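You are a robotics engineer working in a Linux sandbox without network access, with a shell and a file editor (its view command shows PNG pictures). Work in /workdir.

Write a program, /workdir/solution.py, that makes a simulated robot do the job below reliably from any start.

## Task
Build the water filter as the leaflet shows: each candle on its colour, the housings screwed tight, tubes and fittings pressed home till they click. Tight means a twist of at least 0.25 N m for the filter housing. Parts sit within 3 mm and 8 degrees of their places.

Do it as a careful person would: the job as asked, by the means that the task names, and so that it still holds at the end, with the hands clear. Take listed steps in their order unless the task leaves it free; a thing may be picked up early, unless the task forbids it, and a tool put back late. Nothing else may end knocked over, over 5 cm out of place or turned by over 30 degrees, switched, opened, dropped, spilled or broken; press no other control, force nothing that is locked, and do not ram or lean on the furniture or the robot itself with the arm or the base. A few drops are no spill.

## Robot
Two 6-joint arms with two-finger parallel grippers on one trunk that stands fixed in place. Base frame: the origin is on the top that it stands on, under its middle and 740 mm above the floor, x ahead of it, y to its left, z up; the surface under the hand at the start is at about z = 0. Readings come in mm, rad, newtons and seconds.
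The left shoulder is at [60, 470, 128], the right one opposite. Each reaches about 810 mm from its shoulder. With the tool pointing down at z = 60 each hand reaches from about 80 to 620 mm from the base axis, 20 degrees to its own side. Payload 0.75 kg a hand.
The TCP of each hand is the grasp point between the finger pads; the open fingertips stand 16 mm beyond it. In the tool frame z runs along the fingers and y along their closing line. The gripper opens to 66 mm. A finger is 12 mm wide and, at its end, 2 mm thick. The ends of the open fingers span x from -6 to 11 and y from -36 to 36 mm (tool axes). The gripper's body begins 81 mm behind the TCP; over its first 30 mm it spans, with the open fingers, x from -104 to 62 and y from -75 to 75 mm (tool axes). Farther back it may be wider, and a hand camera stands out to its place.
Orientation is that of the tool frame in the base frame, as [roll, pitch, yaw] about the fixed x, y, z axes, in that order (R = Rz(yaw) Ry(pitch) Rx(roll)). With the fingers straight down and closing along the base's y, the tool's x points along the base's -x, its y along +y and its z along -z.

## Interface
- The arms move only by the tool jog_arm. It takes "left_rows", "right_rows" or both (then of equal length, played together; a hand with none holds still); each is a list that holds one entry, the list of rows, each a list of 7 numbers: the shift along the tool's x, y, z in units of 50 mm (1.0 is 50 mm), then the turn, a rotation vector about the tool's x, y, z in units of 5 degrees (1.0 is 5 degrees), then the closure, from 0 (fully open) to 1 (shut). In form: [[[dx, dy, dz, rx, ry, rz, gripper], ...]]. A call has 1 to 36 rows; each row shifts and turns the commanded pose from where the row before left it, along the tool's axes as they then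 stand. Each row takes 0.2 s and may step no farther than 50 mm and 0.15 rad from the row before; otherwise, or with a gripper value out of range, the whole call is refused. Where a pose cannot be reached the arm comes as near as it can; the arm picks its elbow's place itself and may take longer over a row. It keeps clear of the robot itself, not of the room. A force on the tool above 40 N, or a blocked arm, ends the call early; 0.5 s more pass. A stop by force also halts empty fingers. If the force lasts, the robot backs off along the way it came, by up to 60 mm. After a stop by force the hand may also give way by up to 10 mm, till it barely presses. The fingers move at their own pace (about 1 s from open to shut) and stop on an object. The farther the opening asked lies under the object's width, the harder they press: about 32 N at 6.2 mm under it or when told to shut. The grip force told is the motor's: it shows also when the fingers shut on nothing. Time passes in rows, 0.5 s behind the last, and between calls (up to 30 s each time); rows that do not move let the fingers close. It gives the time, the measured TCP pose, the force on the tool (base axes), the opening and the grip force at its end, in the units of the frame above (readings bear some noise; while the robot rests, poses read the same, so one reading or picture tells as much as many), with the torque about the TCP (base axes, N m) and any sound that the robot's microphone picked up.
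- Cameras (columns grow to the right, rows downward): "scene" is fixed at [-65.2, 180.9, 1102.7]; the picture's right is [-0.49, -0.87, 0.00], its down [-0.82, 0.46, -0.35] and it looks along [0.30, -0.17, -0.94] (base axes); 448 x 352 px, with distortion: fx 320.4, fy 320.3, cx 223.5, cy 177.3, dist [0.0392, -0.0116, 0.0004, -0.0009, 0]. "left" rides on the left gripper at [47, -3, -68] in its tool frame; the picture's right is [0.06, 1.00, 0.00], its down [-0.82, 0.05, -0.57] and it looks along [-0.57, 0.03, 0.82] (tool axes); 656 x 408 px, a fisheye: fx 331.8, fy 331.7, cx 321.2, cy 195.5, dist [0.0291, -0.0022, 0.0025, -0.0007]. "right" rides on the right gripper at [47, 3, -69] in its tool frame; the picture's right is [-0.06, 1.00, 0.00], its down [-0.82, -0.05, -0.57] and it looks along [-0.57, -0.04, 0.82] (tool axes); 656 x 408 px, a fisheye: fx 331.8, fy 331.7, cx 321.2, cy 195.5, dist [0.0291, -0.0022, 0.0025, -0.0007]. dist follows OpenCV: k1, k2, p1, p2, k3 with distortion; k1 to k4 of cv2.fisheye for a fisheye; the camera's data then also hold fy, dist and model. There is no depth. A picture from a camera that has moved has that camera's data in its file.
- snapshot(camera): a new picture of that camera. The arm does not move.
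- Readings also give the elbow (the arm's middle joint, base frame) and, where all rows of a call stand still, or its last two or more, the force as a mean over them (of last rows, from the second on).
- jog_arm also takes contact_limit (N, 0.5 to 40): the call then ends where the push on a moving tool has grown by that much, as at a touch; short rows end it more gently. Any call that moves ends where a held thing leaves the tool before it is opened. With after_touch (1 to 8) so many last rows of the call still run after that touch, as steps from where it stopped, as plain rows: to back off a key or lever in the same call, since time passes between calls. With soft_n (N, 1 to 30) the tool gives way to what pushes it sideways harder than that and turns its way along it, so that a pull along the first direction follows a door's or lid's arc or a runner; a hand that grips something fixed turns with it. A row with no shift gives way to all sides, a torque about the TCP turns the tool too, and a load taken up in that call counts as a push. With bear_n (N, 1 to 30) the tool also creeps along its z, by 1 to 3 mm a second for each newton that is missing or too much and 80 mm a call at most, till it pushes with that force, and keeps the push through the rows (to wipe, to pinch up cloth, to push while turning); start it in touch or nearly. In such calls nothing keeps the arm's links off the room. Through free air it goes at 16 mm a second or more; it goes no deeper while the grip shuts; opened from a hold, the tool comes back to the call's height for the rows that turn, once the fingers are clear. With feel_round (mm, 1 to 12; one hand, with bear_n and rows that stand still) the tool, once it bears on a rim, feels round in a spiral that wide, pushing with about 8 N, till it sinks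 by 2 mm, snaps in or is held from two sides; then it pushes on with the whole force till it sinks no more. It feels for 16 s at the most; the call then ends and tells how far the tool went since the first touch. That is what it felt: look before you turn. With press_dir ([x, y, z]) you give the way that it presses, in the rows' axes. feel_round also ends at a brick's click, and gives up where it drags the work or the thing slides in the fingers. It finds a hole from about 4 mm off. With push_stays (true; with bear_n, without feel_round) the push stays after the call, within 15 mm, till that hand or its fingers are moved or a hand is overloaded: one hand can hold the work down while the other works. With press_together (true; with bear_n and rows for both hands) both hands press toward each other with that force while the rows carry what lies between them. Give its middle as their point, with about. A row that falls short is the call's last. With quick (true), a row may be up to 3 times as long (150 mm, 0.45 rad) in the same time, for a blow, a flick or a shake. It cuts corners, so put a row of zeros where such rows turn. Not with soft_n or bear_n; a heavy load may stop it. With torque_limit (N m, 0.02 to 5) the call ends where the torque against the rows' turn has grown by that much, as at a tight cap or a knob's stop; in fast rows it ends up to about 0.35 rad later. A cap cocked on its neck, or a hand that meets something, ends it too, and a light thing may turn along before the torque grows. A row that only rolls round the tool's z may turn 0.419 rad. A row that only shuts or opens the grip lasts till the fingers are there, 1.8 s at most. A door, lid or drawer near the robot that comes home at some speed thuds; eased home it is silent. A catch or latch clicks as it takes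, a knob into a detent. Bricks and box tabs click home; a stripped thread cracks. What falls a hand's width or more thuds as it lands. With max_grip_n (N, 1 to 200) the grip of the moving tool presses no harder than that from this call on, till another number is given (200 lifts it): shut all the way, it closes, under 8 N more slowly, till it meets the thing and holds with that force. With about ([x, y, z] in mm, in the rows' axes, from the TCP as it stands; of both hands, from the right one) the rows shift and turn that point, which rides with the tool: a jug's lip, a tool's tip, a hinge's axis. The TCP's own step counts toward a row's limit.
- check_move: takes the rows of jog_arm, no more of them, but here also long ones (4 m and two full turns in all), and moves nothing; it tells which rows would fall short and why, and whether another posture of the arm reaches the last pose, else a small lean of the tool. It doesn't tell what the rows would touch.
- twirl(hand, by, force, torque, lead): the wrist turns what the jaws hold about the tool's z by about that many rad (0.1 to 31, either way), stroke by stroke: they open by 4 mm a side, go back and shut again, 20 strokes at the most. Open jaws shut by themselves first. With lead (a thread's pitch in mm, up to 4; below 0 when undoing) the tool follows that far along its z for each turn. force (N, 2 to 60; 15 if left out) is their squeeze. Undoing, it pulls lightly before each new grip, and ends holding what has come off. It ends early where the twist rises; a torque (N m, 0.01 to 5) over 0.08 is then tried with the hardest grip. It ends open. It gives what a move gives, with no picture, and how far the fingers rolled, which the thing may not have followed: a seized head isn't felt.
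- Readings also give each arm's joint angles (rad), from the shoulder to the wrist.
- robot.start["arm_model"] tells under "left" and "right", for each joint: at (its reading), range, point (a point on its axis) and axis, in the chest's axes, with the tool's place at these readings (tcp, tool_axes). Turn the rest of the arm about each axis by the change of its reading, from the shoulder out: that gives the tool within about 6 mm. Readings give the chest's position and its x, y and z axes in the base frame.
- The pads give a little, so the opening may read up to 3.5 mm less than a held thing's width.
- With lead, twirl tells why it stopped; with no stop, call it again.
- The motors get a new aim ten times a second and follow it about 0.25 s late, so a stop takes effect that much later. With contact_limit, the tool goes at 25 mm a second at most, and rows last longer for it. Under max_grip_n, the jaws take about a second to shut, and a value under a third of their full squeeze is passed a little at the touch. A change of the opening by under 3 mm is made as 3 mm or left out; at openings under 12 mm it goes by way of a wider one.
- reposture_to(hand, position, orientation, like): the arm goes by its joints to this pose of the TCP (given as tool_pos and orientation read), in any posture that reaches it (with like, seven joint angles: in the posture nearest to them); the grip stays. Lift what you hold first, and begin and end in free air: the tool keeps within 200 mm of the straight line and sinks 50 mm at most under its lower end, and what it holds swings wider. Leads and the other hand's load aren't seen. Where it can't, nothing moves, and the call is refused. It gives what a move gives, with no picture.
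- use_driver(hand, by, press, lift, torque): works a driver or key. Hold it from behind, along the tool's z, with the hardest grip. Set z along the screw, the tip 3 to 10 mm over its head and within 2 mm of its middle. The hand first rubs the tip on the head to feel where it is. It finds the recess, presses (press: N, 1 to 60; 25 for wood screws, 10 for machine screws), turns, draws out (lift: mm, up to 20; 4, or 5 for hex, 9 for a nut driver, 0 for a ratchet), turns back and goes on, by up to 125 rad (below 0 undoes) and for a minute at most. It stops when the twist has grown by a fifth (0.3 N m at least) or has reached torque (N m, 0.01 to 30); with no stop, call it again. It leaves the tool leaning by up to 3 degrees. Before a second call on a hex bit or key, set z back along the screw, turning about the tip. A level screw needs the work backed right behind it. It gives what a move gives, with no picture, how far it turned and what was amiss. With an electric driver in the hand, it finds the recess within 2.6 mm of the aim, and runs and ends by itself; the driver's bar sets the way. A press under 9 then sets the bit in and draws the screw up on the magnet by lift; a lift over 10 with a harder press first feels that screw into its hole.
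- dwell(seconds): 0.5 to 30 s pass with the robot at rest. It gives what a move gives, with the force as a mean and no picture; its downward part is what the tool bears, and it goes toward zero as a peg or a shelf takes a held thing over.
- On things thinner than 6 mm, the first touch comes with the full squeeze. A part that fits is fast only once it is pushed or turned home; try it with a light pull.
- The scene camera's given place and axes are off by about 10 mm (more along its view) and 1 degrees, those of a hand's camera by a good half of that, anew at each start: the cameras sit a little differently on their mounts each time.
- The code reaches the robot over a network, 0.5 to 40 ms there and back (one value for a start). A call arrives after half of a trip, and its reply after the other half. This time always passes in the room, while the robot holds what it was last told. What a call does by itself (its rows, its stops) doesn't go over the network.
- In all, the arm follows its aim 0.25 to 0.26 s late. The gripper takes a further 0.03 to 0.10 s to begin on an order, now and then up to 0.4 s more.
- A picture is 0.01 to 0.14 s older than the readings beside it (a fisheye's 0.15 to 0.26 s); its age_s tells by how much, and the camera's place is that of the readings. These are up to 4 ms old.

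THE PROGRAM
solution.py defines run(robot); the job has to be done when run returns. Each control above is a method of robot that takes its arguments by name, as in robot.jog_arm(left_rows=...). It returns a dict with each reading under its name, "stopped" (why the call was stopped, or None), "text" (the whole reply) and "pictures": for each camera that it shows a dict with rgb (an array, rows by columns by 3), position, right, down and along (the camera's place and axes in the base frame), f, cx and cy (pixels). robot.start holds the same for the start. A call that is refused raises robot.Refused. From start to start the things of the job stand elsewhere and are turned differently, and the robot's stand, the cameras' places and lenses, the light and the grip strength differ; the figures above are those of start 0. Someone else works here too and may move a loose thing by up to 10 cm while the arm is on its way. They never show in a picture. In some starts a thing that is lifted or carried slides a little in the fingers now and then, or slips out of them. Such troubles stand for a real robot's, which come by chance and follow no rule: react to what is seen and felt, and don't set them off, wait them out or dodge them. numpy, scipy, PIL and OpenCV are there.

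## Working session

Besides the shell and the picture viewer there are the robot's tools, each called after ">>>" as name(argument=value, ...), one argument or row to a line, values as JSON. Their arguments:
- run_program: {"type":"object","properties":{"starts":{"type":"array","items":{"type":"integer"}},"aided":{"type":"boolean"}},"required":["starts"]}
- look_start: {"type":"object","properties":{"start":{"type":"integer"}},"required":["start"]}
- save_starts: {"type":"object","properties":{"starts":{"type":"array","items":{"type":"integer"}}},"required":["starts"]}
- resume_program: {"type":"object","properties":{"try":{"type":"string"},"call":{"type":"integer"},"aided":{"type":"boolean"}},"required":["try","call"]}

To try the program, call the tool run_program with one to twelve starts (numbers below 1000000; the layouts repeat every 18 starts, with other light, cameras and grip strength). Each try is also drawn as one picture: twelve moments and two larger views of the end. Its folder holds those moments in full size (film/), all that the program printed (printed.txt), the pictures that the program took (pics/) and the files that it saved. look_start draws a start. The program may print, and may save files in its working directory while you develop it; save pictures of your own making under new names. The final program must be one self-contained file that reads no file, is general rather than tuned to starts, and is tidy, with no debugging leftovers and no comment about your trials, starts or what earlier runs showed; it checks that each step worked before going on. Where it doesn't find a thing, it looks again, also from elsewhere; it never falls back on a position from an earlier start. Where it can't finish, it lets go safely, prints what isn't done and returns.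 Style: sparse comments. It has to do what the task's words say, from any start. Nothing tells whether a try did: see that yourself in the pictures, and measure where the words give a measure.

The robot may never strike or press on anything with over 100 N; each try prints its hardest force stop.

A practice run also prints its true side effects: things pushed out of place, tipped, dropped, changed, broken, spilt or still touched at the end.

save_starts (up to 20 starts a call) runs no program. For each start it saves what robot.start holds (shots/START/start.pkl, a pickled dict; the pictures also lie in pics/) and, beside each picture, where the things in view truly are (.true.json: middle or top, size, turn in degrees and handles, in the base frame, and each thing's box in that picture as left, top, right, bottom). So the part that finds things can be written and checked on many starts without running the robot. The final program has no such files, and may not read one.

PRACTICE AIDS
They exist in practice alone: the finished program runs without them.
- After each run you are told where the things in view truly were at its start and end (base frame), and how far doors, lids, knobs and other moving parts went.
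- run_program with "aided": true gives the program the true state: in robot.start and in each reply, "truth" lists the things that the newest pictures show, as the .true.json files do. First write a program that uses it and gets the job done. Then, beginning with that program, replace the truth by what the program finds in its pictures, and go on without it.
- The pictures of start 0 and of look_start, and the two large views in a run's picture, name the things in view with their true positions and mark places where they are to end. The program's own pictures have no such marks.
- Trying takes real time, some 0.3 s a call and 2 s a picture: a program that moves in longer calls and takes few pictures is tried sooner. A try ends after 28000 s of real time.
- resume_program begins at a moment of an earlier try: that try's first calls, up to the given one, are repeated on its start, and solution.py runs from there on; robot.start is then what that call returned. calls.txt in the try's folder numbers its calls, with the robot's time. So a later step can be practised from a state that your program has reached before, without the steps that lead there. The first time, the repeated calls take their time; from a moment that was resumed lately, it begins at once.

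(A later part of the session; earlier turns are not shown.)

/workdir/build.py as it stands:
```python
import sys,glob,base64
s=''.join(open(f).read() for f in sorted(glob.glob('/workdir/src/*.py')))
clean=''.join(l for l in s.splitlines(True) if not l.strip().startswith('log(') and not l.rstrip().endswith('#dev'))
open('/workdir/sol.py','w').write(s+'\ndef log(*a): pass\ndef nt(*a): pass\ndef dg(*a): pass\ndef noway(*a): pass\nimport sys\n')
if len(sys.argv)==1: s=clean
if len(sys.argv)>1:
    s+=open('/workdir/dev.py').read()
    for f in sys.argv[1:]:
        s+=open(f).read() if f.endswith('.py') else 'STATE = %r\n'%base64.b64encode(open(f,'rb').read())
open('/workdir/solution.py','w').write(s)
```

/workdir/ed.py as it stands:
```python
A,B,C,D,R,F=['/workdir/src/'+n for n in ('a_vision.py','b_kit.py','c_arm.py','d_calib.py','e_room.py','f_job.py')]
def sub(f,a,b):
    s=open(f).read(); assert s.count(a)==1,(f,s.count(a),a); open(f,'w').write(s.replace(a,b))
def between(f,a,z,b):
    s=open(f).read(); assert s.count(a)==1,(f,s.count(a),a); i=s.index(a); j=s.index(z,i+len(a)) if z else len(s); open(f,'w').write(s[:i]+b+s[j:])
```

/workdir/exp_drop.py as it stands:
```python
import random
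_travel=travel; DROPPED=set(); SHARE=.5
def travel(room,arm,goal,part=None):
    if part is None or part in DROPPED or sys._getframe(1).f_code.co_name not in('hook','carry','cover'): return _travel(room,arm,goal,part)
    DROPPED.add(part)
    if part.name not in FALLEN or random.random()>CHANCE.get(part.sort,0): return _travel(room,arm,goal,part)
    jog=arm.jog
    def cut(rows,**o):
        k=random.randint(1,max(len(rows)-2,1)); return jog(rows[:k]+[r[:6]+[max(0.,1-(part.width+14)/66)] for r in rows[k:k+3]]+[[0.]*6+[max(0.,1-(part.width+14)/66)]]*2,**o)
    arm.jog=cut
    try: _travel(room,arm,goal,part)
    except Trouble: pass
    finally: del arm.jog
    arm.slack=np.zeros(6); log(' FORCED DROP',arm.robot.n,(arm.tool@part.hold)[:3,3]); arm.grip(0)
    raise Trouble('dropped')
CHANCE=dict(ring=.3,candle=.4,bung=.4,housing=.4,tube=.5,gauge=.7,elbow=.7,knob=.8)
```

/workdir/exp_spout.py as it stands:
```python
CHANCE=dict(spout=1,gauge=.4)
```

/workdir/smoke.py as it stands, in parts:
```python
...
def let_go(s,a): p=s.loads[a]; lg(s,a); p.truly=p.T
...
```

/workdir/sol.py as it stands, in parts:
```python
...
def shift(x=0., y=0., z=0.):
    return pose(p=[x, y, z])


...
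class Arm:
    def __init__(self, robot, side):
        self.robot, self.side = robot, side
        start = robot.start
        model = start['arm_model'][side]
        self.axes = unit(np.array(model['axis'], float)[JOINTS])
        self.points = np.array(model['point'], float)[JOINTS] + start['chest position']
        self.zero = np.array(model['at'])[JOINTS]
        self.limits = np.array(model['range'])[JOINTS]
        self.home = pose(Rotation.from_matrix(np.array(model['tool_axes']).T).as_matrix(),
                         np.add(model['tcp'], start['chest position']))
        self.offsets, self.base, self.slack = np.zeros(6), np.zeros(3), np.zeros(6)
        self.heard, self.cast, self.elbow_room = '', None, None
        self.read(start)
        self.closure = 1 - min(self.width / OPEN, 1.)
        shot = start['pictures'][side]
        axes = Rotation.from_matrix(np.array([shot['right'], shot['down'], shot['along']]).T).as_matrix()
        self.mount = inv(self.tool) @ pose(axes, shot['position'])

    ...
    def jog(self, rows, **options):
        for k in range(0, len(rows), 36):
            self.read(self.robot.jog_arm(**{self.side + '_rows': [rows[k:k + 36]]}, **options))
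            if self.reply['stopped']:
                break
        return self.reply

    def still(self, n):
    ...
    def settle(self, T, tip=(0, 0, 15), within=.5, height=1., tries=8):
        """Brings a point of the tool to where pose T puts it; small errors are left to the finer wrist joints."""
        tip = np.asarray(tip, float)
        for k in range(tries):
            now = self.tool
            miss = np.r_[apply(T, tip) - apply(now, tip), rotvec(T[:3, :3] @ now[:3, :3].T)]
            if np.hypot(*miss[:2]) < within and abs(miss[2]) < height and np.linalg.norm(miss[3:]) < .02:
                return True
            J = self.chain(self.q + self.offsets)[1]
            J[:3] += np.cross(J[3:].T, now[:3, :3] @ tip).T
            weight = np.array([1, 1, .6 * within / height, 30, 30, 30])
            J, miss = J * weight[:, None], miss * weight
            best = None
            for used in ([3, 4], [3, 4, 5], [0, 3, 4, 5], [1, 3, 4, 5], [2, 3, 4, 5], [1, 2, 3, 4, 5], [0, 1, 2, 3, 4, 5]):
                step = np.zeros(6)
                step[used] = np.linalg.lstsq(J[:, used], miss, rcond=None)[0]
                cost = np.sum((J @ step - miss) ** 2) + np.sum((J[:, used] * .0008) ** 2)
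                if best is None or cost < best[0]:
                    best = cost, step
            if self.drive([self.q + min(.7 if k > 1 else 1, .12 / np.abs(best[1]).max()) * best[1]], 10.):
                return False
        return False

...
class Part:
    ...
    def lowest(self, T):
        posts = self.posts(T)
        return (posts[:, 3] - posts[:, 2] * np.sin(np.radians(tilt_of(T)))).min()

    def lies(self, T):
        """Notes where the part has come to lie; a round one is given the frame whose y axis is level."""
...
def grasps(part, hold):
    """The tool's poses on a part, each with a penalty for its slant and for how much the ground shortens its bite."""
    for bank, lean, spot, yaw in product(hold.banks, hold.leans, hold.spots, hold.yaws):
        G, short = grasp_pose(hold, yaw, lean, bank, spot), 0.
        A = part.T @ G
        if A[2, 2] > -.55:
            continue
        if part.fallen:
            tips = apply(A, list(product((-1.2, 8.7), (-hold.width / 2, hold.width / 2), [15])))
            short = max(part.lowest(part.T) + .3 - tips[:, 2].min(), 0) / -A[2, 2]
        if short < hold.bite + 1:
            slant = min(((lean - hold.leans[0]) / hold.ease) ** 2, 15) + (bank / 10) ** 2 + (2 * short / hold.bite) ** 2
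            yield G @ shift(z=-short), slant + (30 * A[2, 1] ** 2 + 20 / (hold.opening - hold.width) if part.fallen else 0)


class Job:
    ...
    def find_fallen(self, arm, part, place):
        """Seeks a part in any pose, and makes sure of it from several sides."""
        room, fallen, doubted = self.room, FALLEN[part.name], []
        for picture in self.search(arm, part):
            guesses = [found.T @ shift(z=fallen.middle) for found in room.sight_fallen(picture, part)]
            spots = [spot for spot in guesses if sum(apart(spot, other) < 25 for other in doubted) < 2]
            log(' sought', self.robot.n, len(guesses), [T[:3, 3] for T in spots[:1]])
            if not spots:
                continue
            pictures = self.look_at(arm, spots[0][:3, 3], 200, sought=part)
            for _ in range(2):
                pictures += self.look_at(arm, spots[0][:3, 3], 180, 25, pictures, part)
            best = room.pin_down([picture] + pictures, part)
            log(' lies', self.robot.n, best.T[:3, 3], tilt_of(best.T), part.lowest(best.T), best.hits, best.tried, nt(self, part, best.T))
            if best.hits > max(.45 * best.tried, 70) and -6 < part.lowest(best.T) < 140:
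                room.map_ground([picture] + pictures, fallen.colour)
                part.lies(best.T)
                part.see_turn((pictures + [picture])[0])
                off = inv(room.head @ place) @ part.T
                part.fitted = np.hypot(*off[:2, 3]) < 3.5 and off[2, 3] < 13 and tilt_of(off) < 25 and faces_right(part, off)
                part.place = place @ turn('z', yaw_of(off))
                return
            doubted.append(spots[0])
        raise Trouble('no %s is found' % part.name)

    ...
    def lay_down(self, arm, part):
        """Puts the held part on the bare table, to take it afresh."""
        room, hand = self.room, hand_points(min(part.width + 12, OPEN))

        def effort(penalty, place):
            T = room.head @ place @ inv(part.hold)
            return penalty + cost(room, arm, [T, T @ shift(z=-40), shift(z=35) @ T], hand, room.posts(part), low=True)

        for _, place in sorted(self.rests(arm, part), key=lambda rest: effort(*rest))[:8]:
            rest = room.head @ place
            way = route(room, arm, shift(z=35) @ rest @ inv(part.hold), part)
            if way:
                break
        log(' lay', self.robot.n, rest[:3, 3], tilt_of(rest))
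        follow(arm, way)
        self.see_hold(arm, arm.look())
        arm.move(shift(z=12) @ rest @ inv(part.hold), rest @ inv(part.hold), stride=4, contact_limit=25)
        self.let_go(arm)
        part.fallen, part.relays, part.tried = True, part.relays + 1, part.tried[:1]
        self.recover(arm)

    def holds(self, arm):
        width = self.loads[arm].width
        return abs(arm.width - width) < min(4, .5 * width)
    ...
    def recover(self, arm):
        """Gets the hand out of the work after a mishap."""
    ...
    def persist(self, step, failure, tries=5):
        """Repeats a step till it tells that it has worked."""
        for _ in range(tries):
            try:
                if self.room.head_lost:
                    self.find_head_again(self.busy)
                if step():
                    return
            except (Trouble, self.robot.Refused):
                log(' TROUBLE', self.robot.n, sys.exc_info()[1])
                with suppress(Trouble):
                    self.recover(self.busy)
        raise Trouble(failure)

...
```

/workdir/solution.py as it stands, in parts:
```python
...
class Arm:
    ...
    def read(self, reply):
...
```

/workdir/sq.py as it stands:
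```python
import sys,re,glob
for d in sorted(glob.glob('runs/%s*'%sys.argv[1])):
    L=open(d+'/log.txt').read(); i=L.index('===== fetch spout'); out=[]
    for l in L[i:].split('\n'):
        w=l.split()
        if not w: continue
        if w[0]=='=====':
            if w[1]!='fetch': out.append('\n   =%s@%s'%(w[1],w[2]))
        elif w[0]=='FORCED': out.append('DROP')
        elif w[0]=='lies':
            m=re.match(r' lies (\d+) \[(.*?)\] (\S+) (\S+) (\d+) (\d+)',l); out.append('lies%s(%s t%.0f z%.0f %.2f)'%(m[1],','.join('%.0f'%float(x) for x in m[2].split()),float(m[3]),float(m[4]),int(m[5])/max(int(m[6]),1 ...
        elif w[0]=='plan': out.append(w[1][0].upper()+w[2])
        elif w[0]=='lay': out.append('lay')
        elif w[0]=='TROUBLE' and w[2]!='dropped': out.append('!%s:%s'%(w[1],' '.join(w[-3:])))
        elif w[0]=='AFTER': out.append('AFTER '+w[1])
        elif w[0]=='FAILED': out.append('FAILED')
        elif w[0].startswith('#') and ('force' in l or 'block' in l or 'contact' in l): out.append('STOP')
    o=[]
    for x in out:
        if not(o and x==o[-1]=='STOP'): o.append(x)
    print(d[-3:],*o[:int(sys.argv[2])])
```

```bash
cd /workdir && cat runs/03[2-8]*/log.txt 2>/dev/null | grep '^   #' | sed -E 's/^   #[0-9]+ t=[0-9]+ //; s/[0-9]+(\.[0-9]+)?/N/g' | cut -c1-170 | sort | uniq -c | sort -rn | head -20; for d in runs/03[2-8]*; do [ -f $d/log.txt ] && echo -n "$(basename $d | sed 's/_start/:/')=$(grep -c 'passed its limit' $d/log.txt) "; done
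```

```text
    426 check_move  ['every row is in reach']
    233 jog_arm  ['heard: snap']
    141 jog_arm stopped in row N (right hand): the torque grew by the amount asked []
     68 jog_arm stopped in row N (right hand): the force on the tool passed its limit at N N (the readings are from after the stop) []
     24 jog_arm stopped in row N (right hand): it sank and bears again, or is held from two sides ['the right tool went since the first touch: [-N, -N, -N]']
     22 jog_arm stopped in row N (left hand): it sank and bears again, or is held from two sides ['the left tool went since the first touch: [-N, N, -N]']
     17 jog_arm  ['the right tool went since the first touch: [-N, -N, -N]']
     17 jog_arm  ['heard: thud']
     15 jog_arm stopped in row N (right hand): it sank and bears again, or is held from two sides ['the right tool went since the first touch: [-N, -N, -N]', 'heard: snap']
     15 jog_arm  ['the right tool went since the first touch: [-N, -N, N]']
     14 jog_arm  ['the right tool went since the first touch: [-N, N, N]']
     13 jog_arm  ['the right tool went since the first touch: [-N, N, -N]']
     13 jog_arm  ['the left tool went since the first touch: [-N, N, -N]']
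     12 jog_arm stopped in row N (right hand): the force on the tool changed by as much as was asked []
      9 jog_arm  ['the right tool went since the first touch: [N, N, -N]']
      9 jog_arm  ['the right forearm leant on something, up to N N']
      8 jog_arm stopped in row N (left hand): it sank and bears again, or is held from two sides ['the left tool went since the first touch: [N, N, -N]']
      6 jog_arm stopped in row N (right hand): it sank and bears again, or is held from two sides ['the right tool went since the first touch: [N, -N, -N]']
      6 jog_arm stopped in row N (right hand): it sank and bears again, or is held from two sides ['the right tool went since the first touch: [-N, N, -N]']
      5 jog_arm stopped in row N (right hand): the held thing left the tool []
032:85=0 032:86=0 032:87=1 032:88=0 032:89=0 032:90=0 032:91=0 032:92=0 032:93=4 032:94=0 032:95=0 032:96=0 034:109=2 034:110=2 034:111=0 034:112=2 034:113=0 034:114=0 034:115=0 034:116=0 034:117=2 034:118=0 034:119=0 034:120=10 037:113=0 037:121=0 037:122=0 037:123=0 037:124=0 037:125=0 037:126=0 037:127=0 037:501=0 037:503=0 037:509=0 037:514=0 038:128=0 038:129=0 038:130=0 038:131=0 038:132=0 038:133=25 038:134=4 038:135=0 038:136=4 038:137=0 038:138=0 038:139=12 
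```

```bash
cd /workdir && grep -l 'leant on' runs/0[3]*/log.txt | while read f; do echo $f; grep 'leant on' $f | cut -c1-200 | head -4; done; grep -h 'passed its limit' runs/034_start120/log.txt runs/032_start93/log.txt| cut -c1-140
```

```text
runs/031_start76/log.txt
   #1286 t=1879 jog_arm stopped in row 12 (right hand): the arm was blocked (upper arm on something outside) ['the right upper arm leant on something, up to 44 N']
   #1287 t=1880 jog_arm  ['the right upper arm leant on something, up to 5 N']
runs/031_start78/log.txt
   #1028 t=1507 jog_arm stopped in row 27 (right hand): the arm was blocked (upper arm on something outside) ['the right upper arm leant on something, up to 41 N']
   #1029 t=1508 jog_arm  ['the right upper arm leant on something, up to 16 N']
   #1031 t=1511 jog_arm stopped in row 7 (right hand): the arm was blocked (upper arm on something outside) ['the right upper arm leant on something, up to 42 N']
   #1032 t=1512 jog_arm  ['the right upper arm leant on something, up to 7 N']
runs/034_start109/log.txt
   #987 t=1434 jog_arm  ['the right forearm leant on something, up to 5 N']
   #990 t=1436 jog_arm  ['the right forearm leant on something, up to 5 N']
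   #991 t=1436 jog_arm  ['the right forearm leant on something, up to 5 N']
   #992 t=1437 jog_arm  ['the right forearm leant on something, up to 5 N']
runs/034_start110/log.txt
   #1770 t=2965 jog_arm  ['the right upper arm leant on something, up to 8 N']
   #598 t=1038 jog_arm stopped in row 2 (right hand): the force on the tool passed its limit at 52 N (the readings are from after the stop) 
   #624 t=1102 jog_arm stopped in row 6 (right hand): the force on the tool passed its limit at 45 N (the readings are from after the stop) 
   #817 t=1417 jog_arm stopped in row 10 (right hand): the force on the tool passed its limit at 42 N (the readings are from after the stop)
   #840 t=1469 jog_arm stopped in row 4 (right hand): the force on the tool passed its limit at 48 N (the readings are from after the stop) 
   #881 t=1566 jog_arm stopped in row 5 (right hand): the force on the tool passed its limit at 46 N (the readings are from after the stop) 
   #903 t=1610 jog_arm stopped in row 4 (right hand): the force on the tool passed its limit at 45 N (the readings are from after the stop) 
   #925 t=1657 jog_arm stopped in row 8 (right hand): the force on the tool passed its limit at 43 N (the readings are from after the stop) 
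   #948 t=1709 jog_arm stopped in row 4 (right hand): the force on the tool passed its limit at 44 N (the readings are from after the stop) 
   #970 t=1755 jog_arm stopped in row 4 (right hand): the force on the tool passed its limit at 48 N (the readings are from after the stop) 
   #992 t=1808 jog_arm stopped in row 4 (right hand): the force on the tool passed its limit at 43 N (the readings are from after the stop) 
   #304 t=364 jog_arm stopped in row 1 (right hand): the force on the tool passed its limit at 61 N (the readings are from after the stop) [
   #326 t=407 jog_arm stopped in row 1 (right hand): the force on the tool passed its limit at 42 N (the readings are from after the stop) [
   #348 t=448 jog_arm stopped in row 2 (right hand): the force on the tool passed its limit at 48 N (the readings are from after the stop) [
   #385 t=523 jog_arm stopped in row 2 (right hand): the force on the tool passed its limit at 41 N (the readings are from after the stop) [
```

```bash
cd /workdir && for d in runs/038_*; do echo -n "$(basename $d): "; awk '/FORCED DROP/{f=1} f&&/ confirm/{printf "%s:%s/%s ", $2,$(NF-1),$NF} /FORCED DROP/{printf "| "}' $d/log.txt | cut -c1-420; echo; done
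```

```text
038_start128: | 1018:74/111 | 1037:36/115 1040:25/95 1077:29/98 1178:34/101 1181:19/91 1225:27/94 1334:19/96 1443:28/97 

038_start129: | 884:23/101 887:36/115 890:15/96 998:20/100 1001:36/116 1004:13/98 1112:28/92 1115:41/115 1118:19/89 1271:27/99 1274:40/116 1277:25/96 1394:26/94 1397:42/115 1400:19/98 1517:21/98 1520:43/116 1523:19/98 1641:27/97 1644:41/115 1647:19/90 

038_start130: | 958:87/112 | 976:49/111 979:15/89 1060:56/111 1063:10/87 1144:53/110 1147:19/98 1228:41/109 1231:18/89 1312:42/110 1315:15/92 1444:57/112 1447:16/89 1537:45/110 1540:14/90 1621:48/111 1624:16/89 1705:52/111 1708:16/90 1807:49/111 1810:16/92 

038_start131: | 1054:97/114 | 1074:53/110 1077:14/98 1135:6/54 

038_start132: | 762:21/96 765:35/115 768:16/90 905:22/98 908:34/115 911:12/90 1029:22/102 1032:33/114 1035:18/90 1186:20/98 1189:38/116 1192:17/89 1294:23/104 1297:36/115 1300:21/98 1410:24/100 1413:36/115 1416:15/90 1534:20/98 1537:35/115 1540:20/97 

038_start133: | 799:44/110 802:30/96 857:16/90 895:13/90 984:41/101 987:32/91 1069:48/100 1072:37/90 1172:20/100 1175:12/90 1248:16/100 1251:12/90 1324:18/100 1327:13/97 

038_start134: | 1156:88/118 | 1175:36/116 1178:23/89 1216:14/91 1244:16/89 1270:19/88 1296:15/95 1322:12/97 1401:53/98 1404:28/101 1435:24/98 1438:30/98 1520:6/95 1523:10/100 1596:8/99 1599:16/96 1681:32/97 1684:24/90 1757:28/98 1760:24/92 

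038_start135: | 767:32/111 770:21/92 811:22/97 852:20/92 894:18/99 979:17/94 1026:15/91 

038_start136: | 1483:42/111 1486:22/98 1516:49/111 1519:39/92 1549:43/111 1552:27/98 1582:41/111 1585:32/98 1615:39/111 1618:46/98 1648:41/111 1651:21/90 1688:28/99 1717:29/92 1746:24/90 1811:26/92 1840:29/91 1869:23/97 1898:33/97 1927:26/98 1956:30/93 1985:20/98 2014:43/100 2043:27/91 2072:23/98 

038_start137: | 981:41/110 984:16/97 1020:33/112 1023:16/89 1053:44/111 1056:23/97 1094:17/89 

038_start138: | 802:35/116 805:12/54 839:13/54 922:36/92 

038_start139: | 806:42/110 809:17/90 845:36/110 848:14/90 885:16/90 915:14/91 943:14/92 973:13/91 1003:17/89 1033:23/98 1063:17/92 1093:14/92 1163:17/90 1202:19/96 1232:23/97 1277:21/97 1306:18/90 1336:20/98 1366:16/90 1394:18/90 1424:16/90 1452:17/90 
```

```bash
cd /workdir && cat > /tmp/p1.py <<'EOF'
import sys; sys.path.insert(0,'/workdir')
from ed import *
sub(F,"(-hold.width / 2, hold.width / 2), [15])))\n            short = max(part.lowest(part.T) + .3 - tips[:, 2].min(), 0) / -A[2, 2]",
      "(-hold.opening / 2, hold.opening / 2), [15])))\n            short = max(max(part.lowest(part.T), 0) + .3 - tips[:, 2].min(), 0) / -A[2, 2]")
sub(C,"* best[1]], 10.):\n                return False","* best[1]], 10.) or self.force[2] > 22:\n                return False")
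sub(C,"self.heard, self.cast, self.elbow_room = '', None, None","self.heard, self.stops, self.cast, self.elbow_room = '', 0, None, None")
sub(C,"            if self.reply['stopped']:\n                break\n        return self.reply","            if self.reply['stopped']:\n                self.stops += not options\n                break\n        return self.reply")
sub(F,'''        """Repeats a step till it tells that it has worked."""
        for _ in range(tries):
            try:
''','''        """Repeats a step till it tells that it has worked, unless the arm keeps running into something."""
        self.right.stops = self.left.stops = 0
        for _ in range(tries):
            if self.busy.stops > 6:
                break
            try:
''')
sub(F,'''                self.let_go(arm)
                part.lost = True
                self.recover(arm)
                return False
''','''                self.let_go(arm)
                part.lies(shift(z=1) @ seat)
                part.lost = part.sort != 'spout'
                self.recover(arm)
                return False
''')
sub(F,"if best.hits > max(.45 * best.tried, 70) and","if best.hits > max((.39 if part.sort == 'spout' else .45) * best.tried, 70) and")
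EOF
python3 /tmp/p1.py && python3 build.py exp.py && cat smoke.py | head -40; python3 sq.py 038 40 | cut -c1-700
```

```text
import sys,random,collections
from off import *
import sol
random.seed(int(sys.argv[1])); BAD=float(sys.argv[2])
J=job('runs/024_start8/s0061.pkl'); R=J.room; calls=collections.Counter()
class Pic:
    n=0; camera=np.eye(4)
    def behind(s,p): return s
def jog(a,rows,**o):
    T=a.chain(a.q)[0]; J.robot.n+=1
    for r in rows:
        assert np.linalg.norm(r[:3])<=1 and (np.linalg.norm(r[3:6])*5<=8.6 or abs(r[5])*5<24) and 0<=r[6]<=1,r
        T=T@from_vec(np.array(r[:6])*spread(50,5))
    q=a.solve(T,getattr(a,'want',a.q)); a.q=a.want=q
    p=J.loads[a]; a.width=max(66*(1-rows[-1][6]),(p.width if not getattr(p,'gone',0) else 0) if p else 53 if sys._getframe(2).f_code.co_name=='screw' else 0)
    a.force=np.zeros(3); a.torque=np.array([0,0,random.random()]); a.reply={'stopped':'x' if 'torque_limit' in o and random.random()<.5 else None,a.side+'_finger_force':0}
    if sys._getframe(1).f_code.co_name=='bear' and random.random()<.15: a.heard+='snap'
    return a.reply
dr=Arm.drive
def drive(a,goals,*x,**k): a.want=goals[-1]; a.slack=0*a.slack; return dr(a,goals,*x,**k)
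sol.PLAY=0*sol.PLAY
Arm.jog=jog; Arm.drive=drive; Arm.look=lambda a:Pic(); Arm.may_go=lambda a,T:True
def refine(p,m,T,*a,**k):
    f=sys._getframe(1).f_code.co_name; calls[f]+=1; m(np.array([60.,20,150]))
    if f=='inspect' and random.random()<.4: T=T@shift(z=5)@turn('x',10)
    return Fit(T,10 if random.random()<BAD else 100,120)
sol.refine=refine; R.update=lambda p:[q for q in R.parts if random.random()>BAD]
sol.log=lambda *a: print(*a,end=' | ') if 'TROUBLE' in a[0] or '===' in a[0] else None
for a in (J.right,J.left): a.q=a.joints_for(hand_at([280,np.sign(a.points[0,1])*400,260])); a.heard=''
J.prepare=lambda:None; J.robot.Refused=KeyboardInterrupt; sol.Job=lambda r:J
for name,place in STEPS[:int(sys.argv[3])]:
    p=next(p for p in R.parts if p.name==name and not p.done); p.done=p.fitted=True; p.place=place; p.T=R.head@place
del sol.STEPS[:int(sys.argv[3])]

tv=sol.travel; dropped=set()
def travel(room,arm,goal,part=None):
    try: tv(room,arm,goal,part)
    except Trouble:
        pickle.dump((arm.side,arm.q,goal,room.parts.index(part) if part else None,[{k:v for k,v in vars(p).items() if k not in('kind','model')} for p in room.parts],arm.width),open('noway%s.pkl'%sys.argv[1],'wb')); raise
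    if part and part.name in FALLEN and part not in dropped and random.random()<float(sys.argv[4]):
128 L9 R8 DROP lies1052(424,-202,8 t90 z-1 0.60) R64 lay lies1089(350,-441,24 t97 z-1 0.53) R77 
   =elbow@1103 L3 AFTER snap 
   =spout@1134 lies1197(246,-399,8 t90 z-0 0.53) R104 lay lies1237(-13,-228,8 t90 z-0 0.44) lies1250(-11,-229,8 t90 z-1 0.43) lies1262(216,-151,10 t92 z-0 0.58) lies1328(499,-445,9 t90 z0 0.22) !1331:spout is found lies1346(-11,-230,8 t90 z-0 0.43) lies1359(-12,-229,8 t90 z-1 0.41) lies1371(-9,-233,8 t90 z-0 0.42) lies1437(448,-428,10 t90 z1 0.16) !1440:spout is found lies1455(-11,-230,8 t90 z-0 0.42) lies1468(-13,-229,8 t90 z-1 0.44) lies1519(352,-452,9 t90 z1 0.15) lies1546(458,-448,9 t90 z1 0.18) !1549:spout is found FAILED 
   =knob@1550 R4 AFTER snap
129 L6 R9 DROP lies902(317,-367,18 t88 z9 0.11) lies914(304,-377,9 t90 z0 0.08) lies935(382,-204,39 t90 z30 0.09) lies962(372,-213,15 t81 z6 0.43) !995:spout is found lies1016(321,-360,9 t87 z1 0.09) lies1028(311,-371,9 t90 z0 0.08) lies1049(404,-192,8 t90 z-0 0.08) lies1076(368,-214,37 t95 z-0 0.51) !1109:spout is found lies1130(401,-216,9 t90 z0 0.14) lies1142(358,-206,6 t79 z-2 0.12) lies1163(364,-210,38 t90 z30 0.12) lies1181(326,-366,39 t90 z30 0.13) lies1199(374,-191,38 t90 z30 0.47) !1232:spout is found FAILED 
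   =elbow@1232 L5 AFTER snap 
   =spout@1267 lies1289(319,-361,59 t104 z-2 0.18) lies1301(355,-198,38 t90 z30 0.15) lies1322(397,-187,9 t90 z0 0.10) lies1340(319,-351,22 t98 z-4 0.13) lies1358(371,-216,29 t91 z-4 0.51) !1391:spout is found lies1412(368,-196,39 t90 z30 0.14) lies1424(357,-199,38 t90 z30 0.14) lies1445(333,-333,8 t90 z-0 0.09) lies1463(326,-349,39 t90 z30 0.14) lies1481(366,-202,39 t90 z30 0.40) !1514:spout is found lies1535(316,-357,8 t90 z-0 0.07) lies1547(364,-196,12 t82 z3 0.17) lies1568(397,-201,8 t90 z-0 0.10) lies1586(315,-364,10 t83 z2 0.14)
130 L11 R9 DROP lies1048(247,-440,10 t90 z1 0.20) !1057:spout is found lies1132(397,-478,17 t91 z8 0.19) !1141:spout is found lies1216(415,-459,10 t90 z1 0.21) !1225:spout is found lies1300(250,-459,19 t93 z7 0.21) !1309:spout is found lies1384(251,-460,17 t91 z8 0.19) lies1399(411,-476,9 t90 z0 0.13) !1402:spout is found FAILED 
   =elbow@1402 L4 AFTER snap 
   =spout@1440 lies1516(250,-459,19 t93 z6 0.20) lies1531(430,-476,9 t90 z0 0.15) !1534:spout is found lies1609(274,-463,15 t89 z7 0.21) !1618:spout is found lies1693(411,-458,10 t90 z1 0.17) !1702:spout is found lies1726(457,-53,102 t40 z96 0.15) lies1786(282,-462,9 t90 z1 0.19) lies1801(421,-472,9 t90 z0 0.11) !1804:spout is found lies1879(402,-456,10 t90 z1 0.19) lies1894(426,-476,9 t90 z0 0.13) !1897:spout is found FAILED 
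   =knob@1898 R3 AFTER snap
131 L14 R16 DROP lies1104(514,27,18 t90 z10 0.54) L71 lay !1122:out of reach lay lies1147(207,-85,7 t90 z-1 0.47) R7 
   =elbow@1165 L3 AFTER snap 
   =spout@1203 AFTER snap 
   =knob@1223 R5 AFTER snap
132 L6 R7 DROP lies780(307,-417,3 t70 z-5 0.41) lies792(304,-420,6 t80 z-2 0.33) lies807(314,-438,-5 t68 z-13 0.36) lies819(296,-421,28 t97 z6 0.33) lies834(298,-423,25 t94 z10 0.29) lies856(310,-419,-0 t66 z-8 0.37) lies871(317,-460,10 t90 z1 0.15) !902:spout is found lies923(308,-419,2 t68 z-6 0.38) lies935(286,-467,15 t90 z6 0.28) lies950(311,-421,9 t76 z-9 0.33) lies962(301,-410,15 t98 z-10 0.30) lies995(381,-457,10 t90 z1 0.22) !1026:spout is found lies1048(309,-418,1 t67 z-7 0.43) lies1061(309,-417,1 t67 z-7 0.42) lies1082(308,-418,4 t69 z-4 0.39) lies1113(265,-283,9 t90 z0 0.20) !1144:spout is found FAILED 
   =elbow@1144 L3 AFTER snap 
   =spout@1182 lies1205(309,-417,-0 t66 z-8 0.40) lies1218(308,-418,2 t67 z-6 0.42) lies1260(315,-461,10 t90 z1 0.18) !1291:spout is found lies1312(309,-419,2 t67 z-6 0.40) lies1325(310,-415,-2 t65 z-10 0.42) lies1343(305,-422,16 t93 z1 0.33) lies1355(246,-285,9 t90 z0 0.17) !1407:spout is found lies1428(308,-419,2 t68 z-5 0.37) lies1440(293,-434,39 t90 z30 0.25) lies1455(304,-412,1 t69 z-10 0.32) lies1467(301,-408,15 t97 z-8 0.29)
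133 L17 R9 DROP lies835(506,-70,4 t80 z-4 0.61) R103 lay lies870(-35,-280,8 t90 z-1 0.49) R68 !888:in the fingers lies908(-37,-281,8 t90 z-1 0.49) R69 
   =elbow@929 L5 AFTER snap 
   =spout@961 lies1032(449,-509,10 t90 z1 0.17) !1066:spout is found lies1084(483,-249,8 t90 z-0 0.10) lies1102(428,-317,-9 t61 z-16 0.15) lies1135(449,-509,9 t90 z1 0.17) !1169:spout is found !1245:spout is found !1321:spout is found STOP !1370:on its way FAILED 
   =knob@1372 R5 STOP !1388:on its way STOP !1391:on its way lay lies1413(101,-142,-1 t0 z-1 0.71) R4 STOP !1427:arm was stopped STOP !1452:where it was lay
134 L7 R7 DROP lies1190(402,-264,8 t90 z-0 0.53) R100 lay lies1229(8,-164,7 t90 z-1 0.50) R70 STOP !1238:to the spout lies1257(8,-165,7 t90 z-1 0.51) R70 STOP !1264:to the spout lies1282(8,-164,7 t90 z-1 0.49) R80 STOP !1290:to the spout lies1309(8,-164,7 t90 z-1 0.50) R80 STOP !1316:to the spout lies1335(9,-164,7 t90 z-1 0.52) R85 STOP 
   =elbow@1350 L4 AFTER snap 
   =spout@1380 STOP !1432:on its way lies1474(421,-125,8 t90 z-1 0.16) !1517:spout is found !1593:spout is found lies1638(353,-391,8 t87 z-0 0.20) !1678:spout is found !1754:spout is found lies1811(436,-612,9 t90 z0 0.17) !1839:spout is found FAILED
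135 L11 R9 DROP lies785(455,-195,7 t90 z-1 0.55) R61 lay lies823(441,-224,7 t90 z-2 0.51) R59 !837:the right arm !839:the right arm lay lies864(439,-196,6 t90 z-2 0.54) R59 !878:the right arm !880:the right arm lay lies906(463,-540,6 t90 z-3 0.57) R59 
   =elbow@924 L4 AFTER snap 
   =spout@959 !966:in the fingers lay lies991(523,-243,10 t92 z-2 0.61) R10 !1008:out of reach !1013:out of reach lay lies1038(525,-267,10 t92 z-2 0.56) R60 AFTER snap 
   =knob@1077 !1119:knob stands ready lies1137(558,-478,-2 t0 z-2 0.87) R5 AFTER snap
136 L10 !1446:cannot be reached L10 R16 DROP lies1498(428,-264,8 t90 z-1 0.53) R76 STOP !1510:to the spout lies1531(428,-264,8 t90 z-0 0.52) R90 !1543:to the spout lies1564(428,-264,8 t90 z-1 0.52) R86 !1576:to the spout lies1597(428,-264,8 t90 z-0 0.52) R101 !1609:to the spout lies1630(428,-264,8 t90 z-1 0.55) R101 !1642:to the spout lies1663(428,-264,8 t90 z-1 0.53) R107 lay lies1701(202,-406,8 t90 z-1 0.48) !1711:cannot be reached lies1730(202,-406,8 t90 z-1 0.49) !1740:cannot be reached lies1759(202,-406,7 t90 z-1 0.50) !1769:cannot be reached FAILED 
   =elbow@1772 L3 AFTER snap 
   =spout@1807 lies1824(202,-406,8 t90 z-1 0.50) !1834:cannot be reached lies1853(201,-406,8 t90 z-1 0.47) !1863:cannot be reached lies1882(201,-406,7 t90 z-1 0.48)
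137 L11 R9 DROP lies1002(401,-212,10 t92 z-1 0.56) R107 !1014:to the spout lies1035(401,-210,10 t92 z-2 0.57) R68 !1047:to the spout lies1068(401,-210,9 t92 z-2 0.57) R68 lay lies1106(510,-442,8 t90 z-1 0.50) R11 
   =elbow@1123 L5 AFTER snap 
   =spout@1156 AFTER snap 
   =knob@1191 R5 AFTER snap
138 L7 R7 DROP lies817(304,116,41 t103 z-1 0.58) L64 lay lies851(194,-32,8 t90 z-1 0.47) R8 
   =elbow@866 L3 AFTER snap 
   =spout@897 AFTER spout R12 AFTER snap 
   =knob@957 R4 AFTER snap
139 L18 R9 DROP lies827(393,-258,9 t92 z-2 0.54) R65 STOP !839:to the spout lies860(393,-259,10 t92 z-1 0.58) R65 lay lies897(519,-520,6 t90 z-3 0.56) R10 !909:to the spout lies927(519,-519,6 t90 z-3 0.54) R13 STOP !937:to the spout lies955(518,-519,6 t90 z-3 0.51) R25 !967:to the spout lies985(518,-519,6 t90 z-3 0.53) R28 STOP !997:to the spout lies1015(518,-519,6 t90 z-3 0.53) R40 STOP !1027:to the spout lies1045(519,-519,5 t90 z-3 0.56) R43 STOP !1057:to the spout lies1075(518,-519,6 t90 z-3 0.53) R55 STOP !1087:to the spout lies1105(518,-519,6 t90 z-3 0.53) FAILED 
   =elbow@1108 L4
```

```bash
cd /workdir && python3 - <<'EOF'
from ed import *
sub(F,"(.39 if part.sort == 'spout' else .45)","(.4 if part.sort == 'spout' else .45)")
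EOF
echo "CHANCE=dict(ring=.15,candle=.2,bung=.2,housing=.2,tube=.3,gauge=.3,elbow=.3,knob=.4,spout=.6)" > exp_spout.py
python3 build.py exp.py exp_drop.py exp_spout.py && python3 -m pyflakes solution.py 2>/dev/null | head; python3 -c "import ast;ast.parse(open('solution.py').read())"; cp -r src src_039; timeout 500 python3 smoke.py 1 0.02 12 0 2>&1 | tail -3 | cut -c1-600
```

```text
Stopped: the work place cannot be made out. Not fitted: tube, tube, gauge, elbow, spout, knob.
Counter()
```

```bash
cd /workdir && sed -i 's/J.prepare=lambda:None/J.prepare=lambda:True/' smoke.py && timeout 500 python3 smoke.py 1 0.02 9 0 2>&1 | tail -5 | cut -c1-700
```

```text
             ~~~~~~~~~^^^^^^^^^^^^^^^^^
  File "/workdir/sol.py", line 630, in read_dial
    red, green, _ = picture.sample(picture.project(apply(seen, spokes))).mean(0).T
                    ^^^^^^^^^^^^^^
AttributeError: 'Pic' object has no attribute 'sample'
```

```bash
cd /workdir && sed -i 's/^sol.refine=refine;/sol.read_dial=lambda p,T:T; sol.refine=refine;/' smoke.py && timeout 550 python3 smoke.py 1 0.0 9 0 2>&1 | tail -5 | cut -c1-700
```

```text
===== housing 0 |  plan right 1 | ===== housing 37 |  plan right 0 | ===== housing 62 |  plan right 0 | ===== tube 109 |  plan right 6 |  TROUBLE 124 the tube has missed its socket | ===== tube 137 |  plan right 3 |  TROUBLE 152 the tube has missed its socket |  TROUBLE 163 the tube has missed its socket |  plan right 19 | ===== gauge 191 |  plan left 3 |  TROUBLE 206 the gauge has missed its socket |  TROUBLE 216 the gauge has missed its socket |  plan left 31 |  plan left 5 |  TROUBLE 269 the gauge has missed its socket |  TROUBLE 279 the gauge has missed its socket |  plan left 31 |  plan left 7 |  plan right 7 | ===== elbow 335 |  plan left 4 |  TROUBLE 350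 the elbow has missed its socke
Counter({'see_hold': 62, 'see_head': 33, 'track': 32, 'inspect': 6, 'confirm': 1})
```

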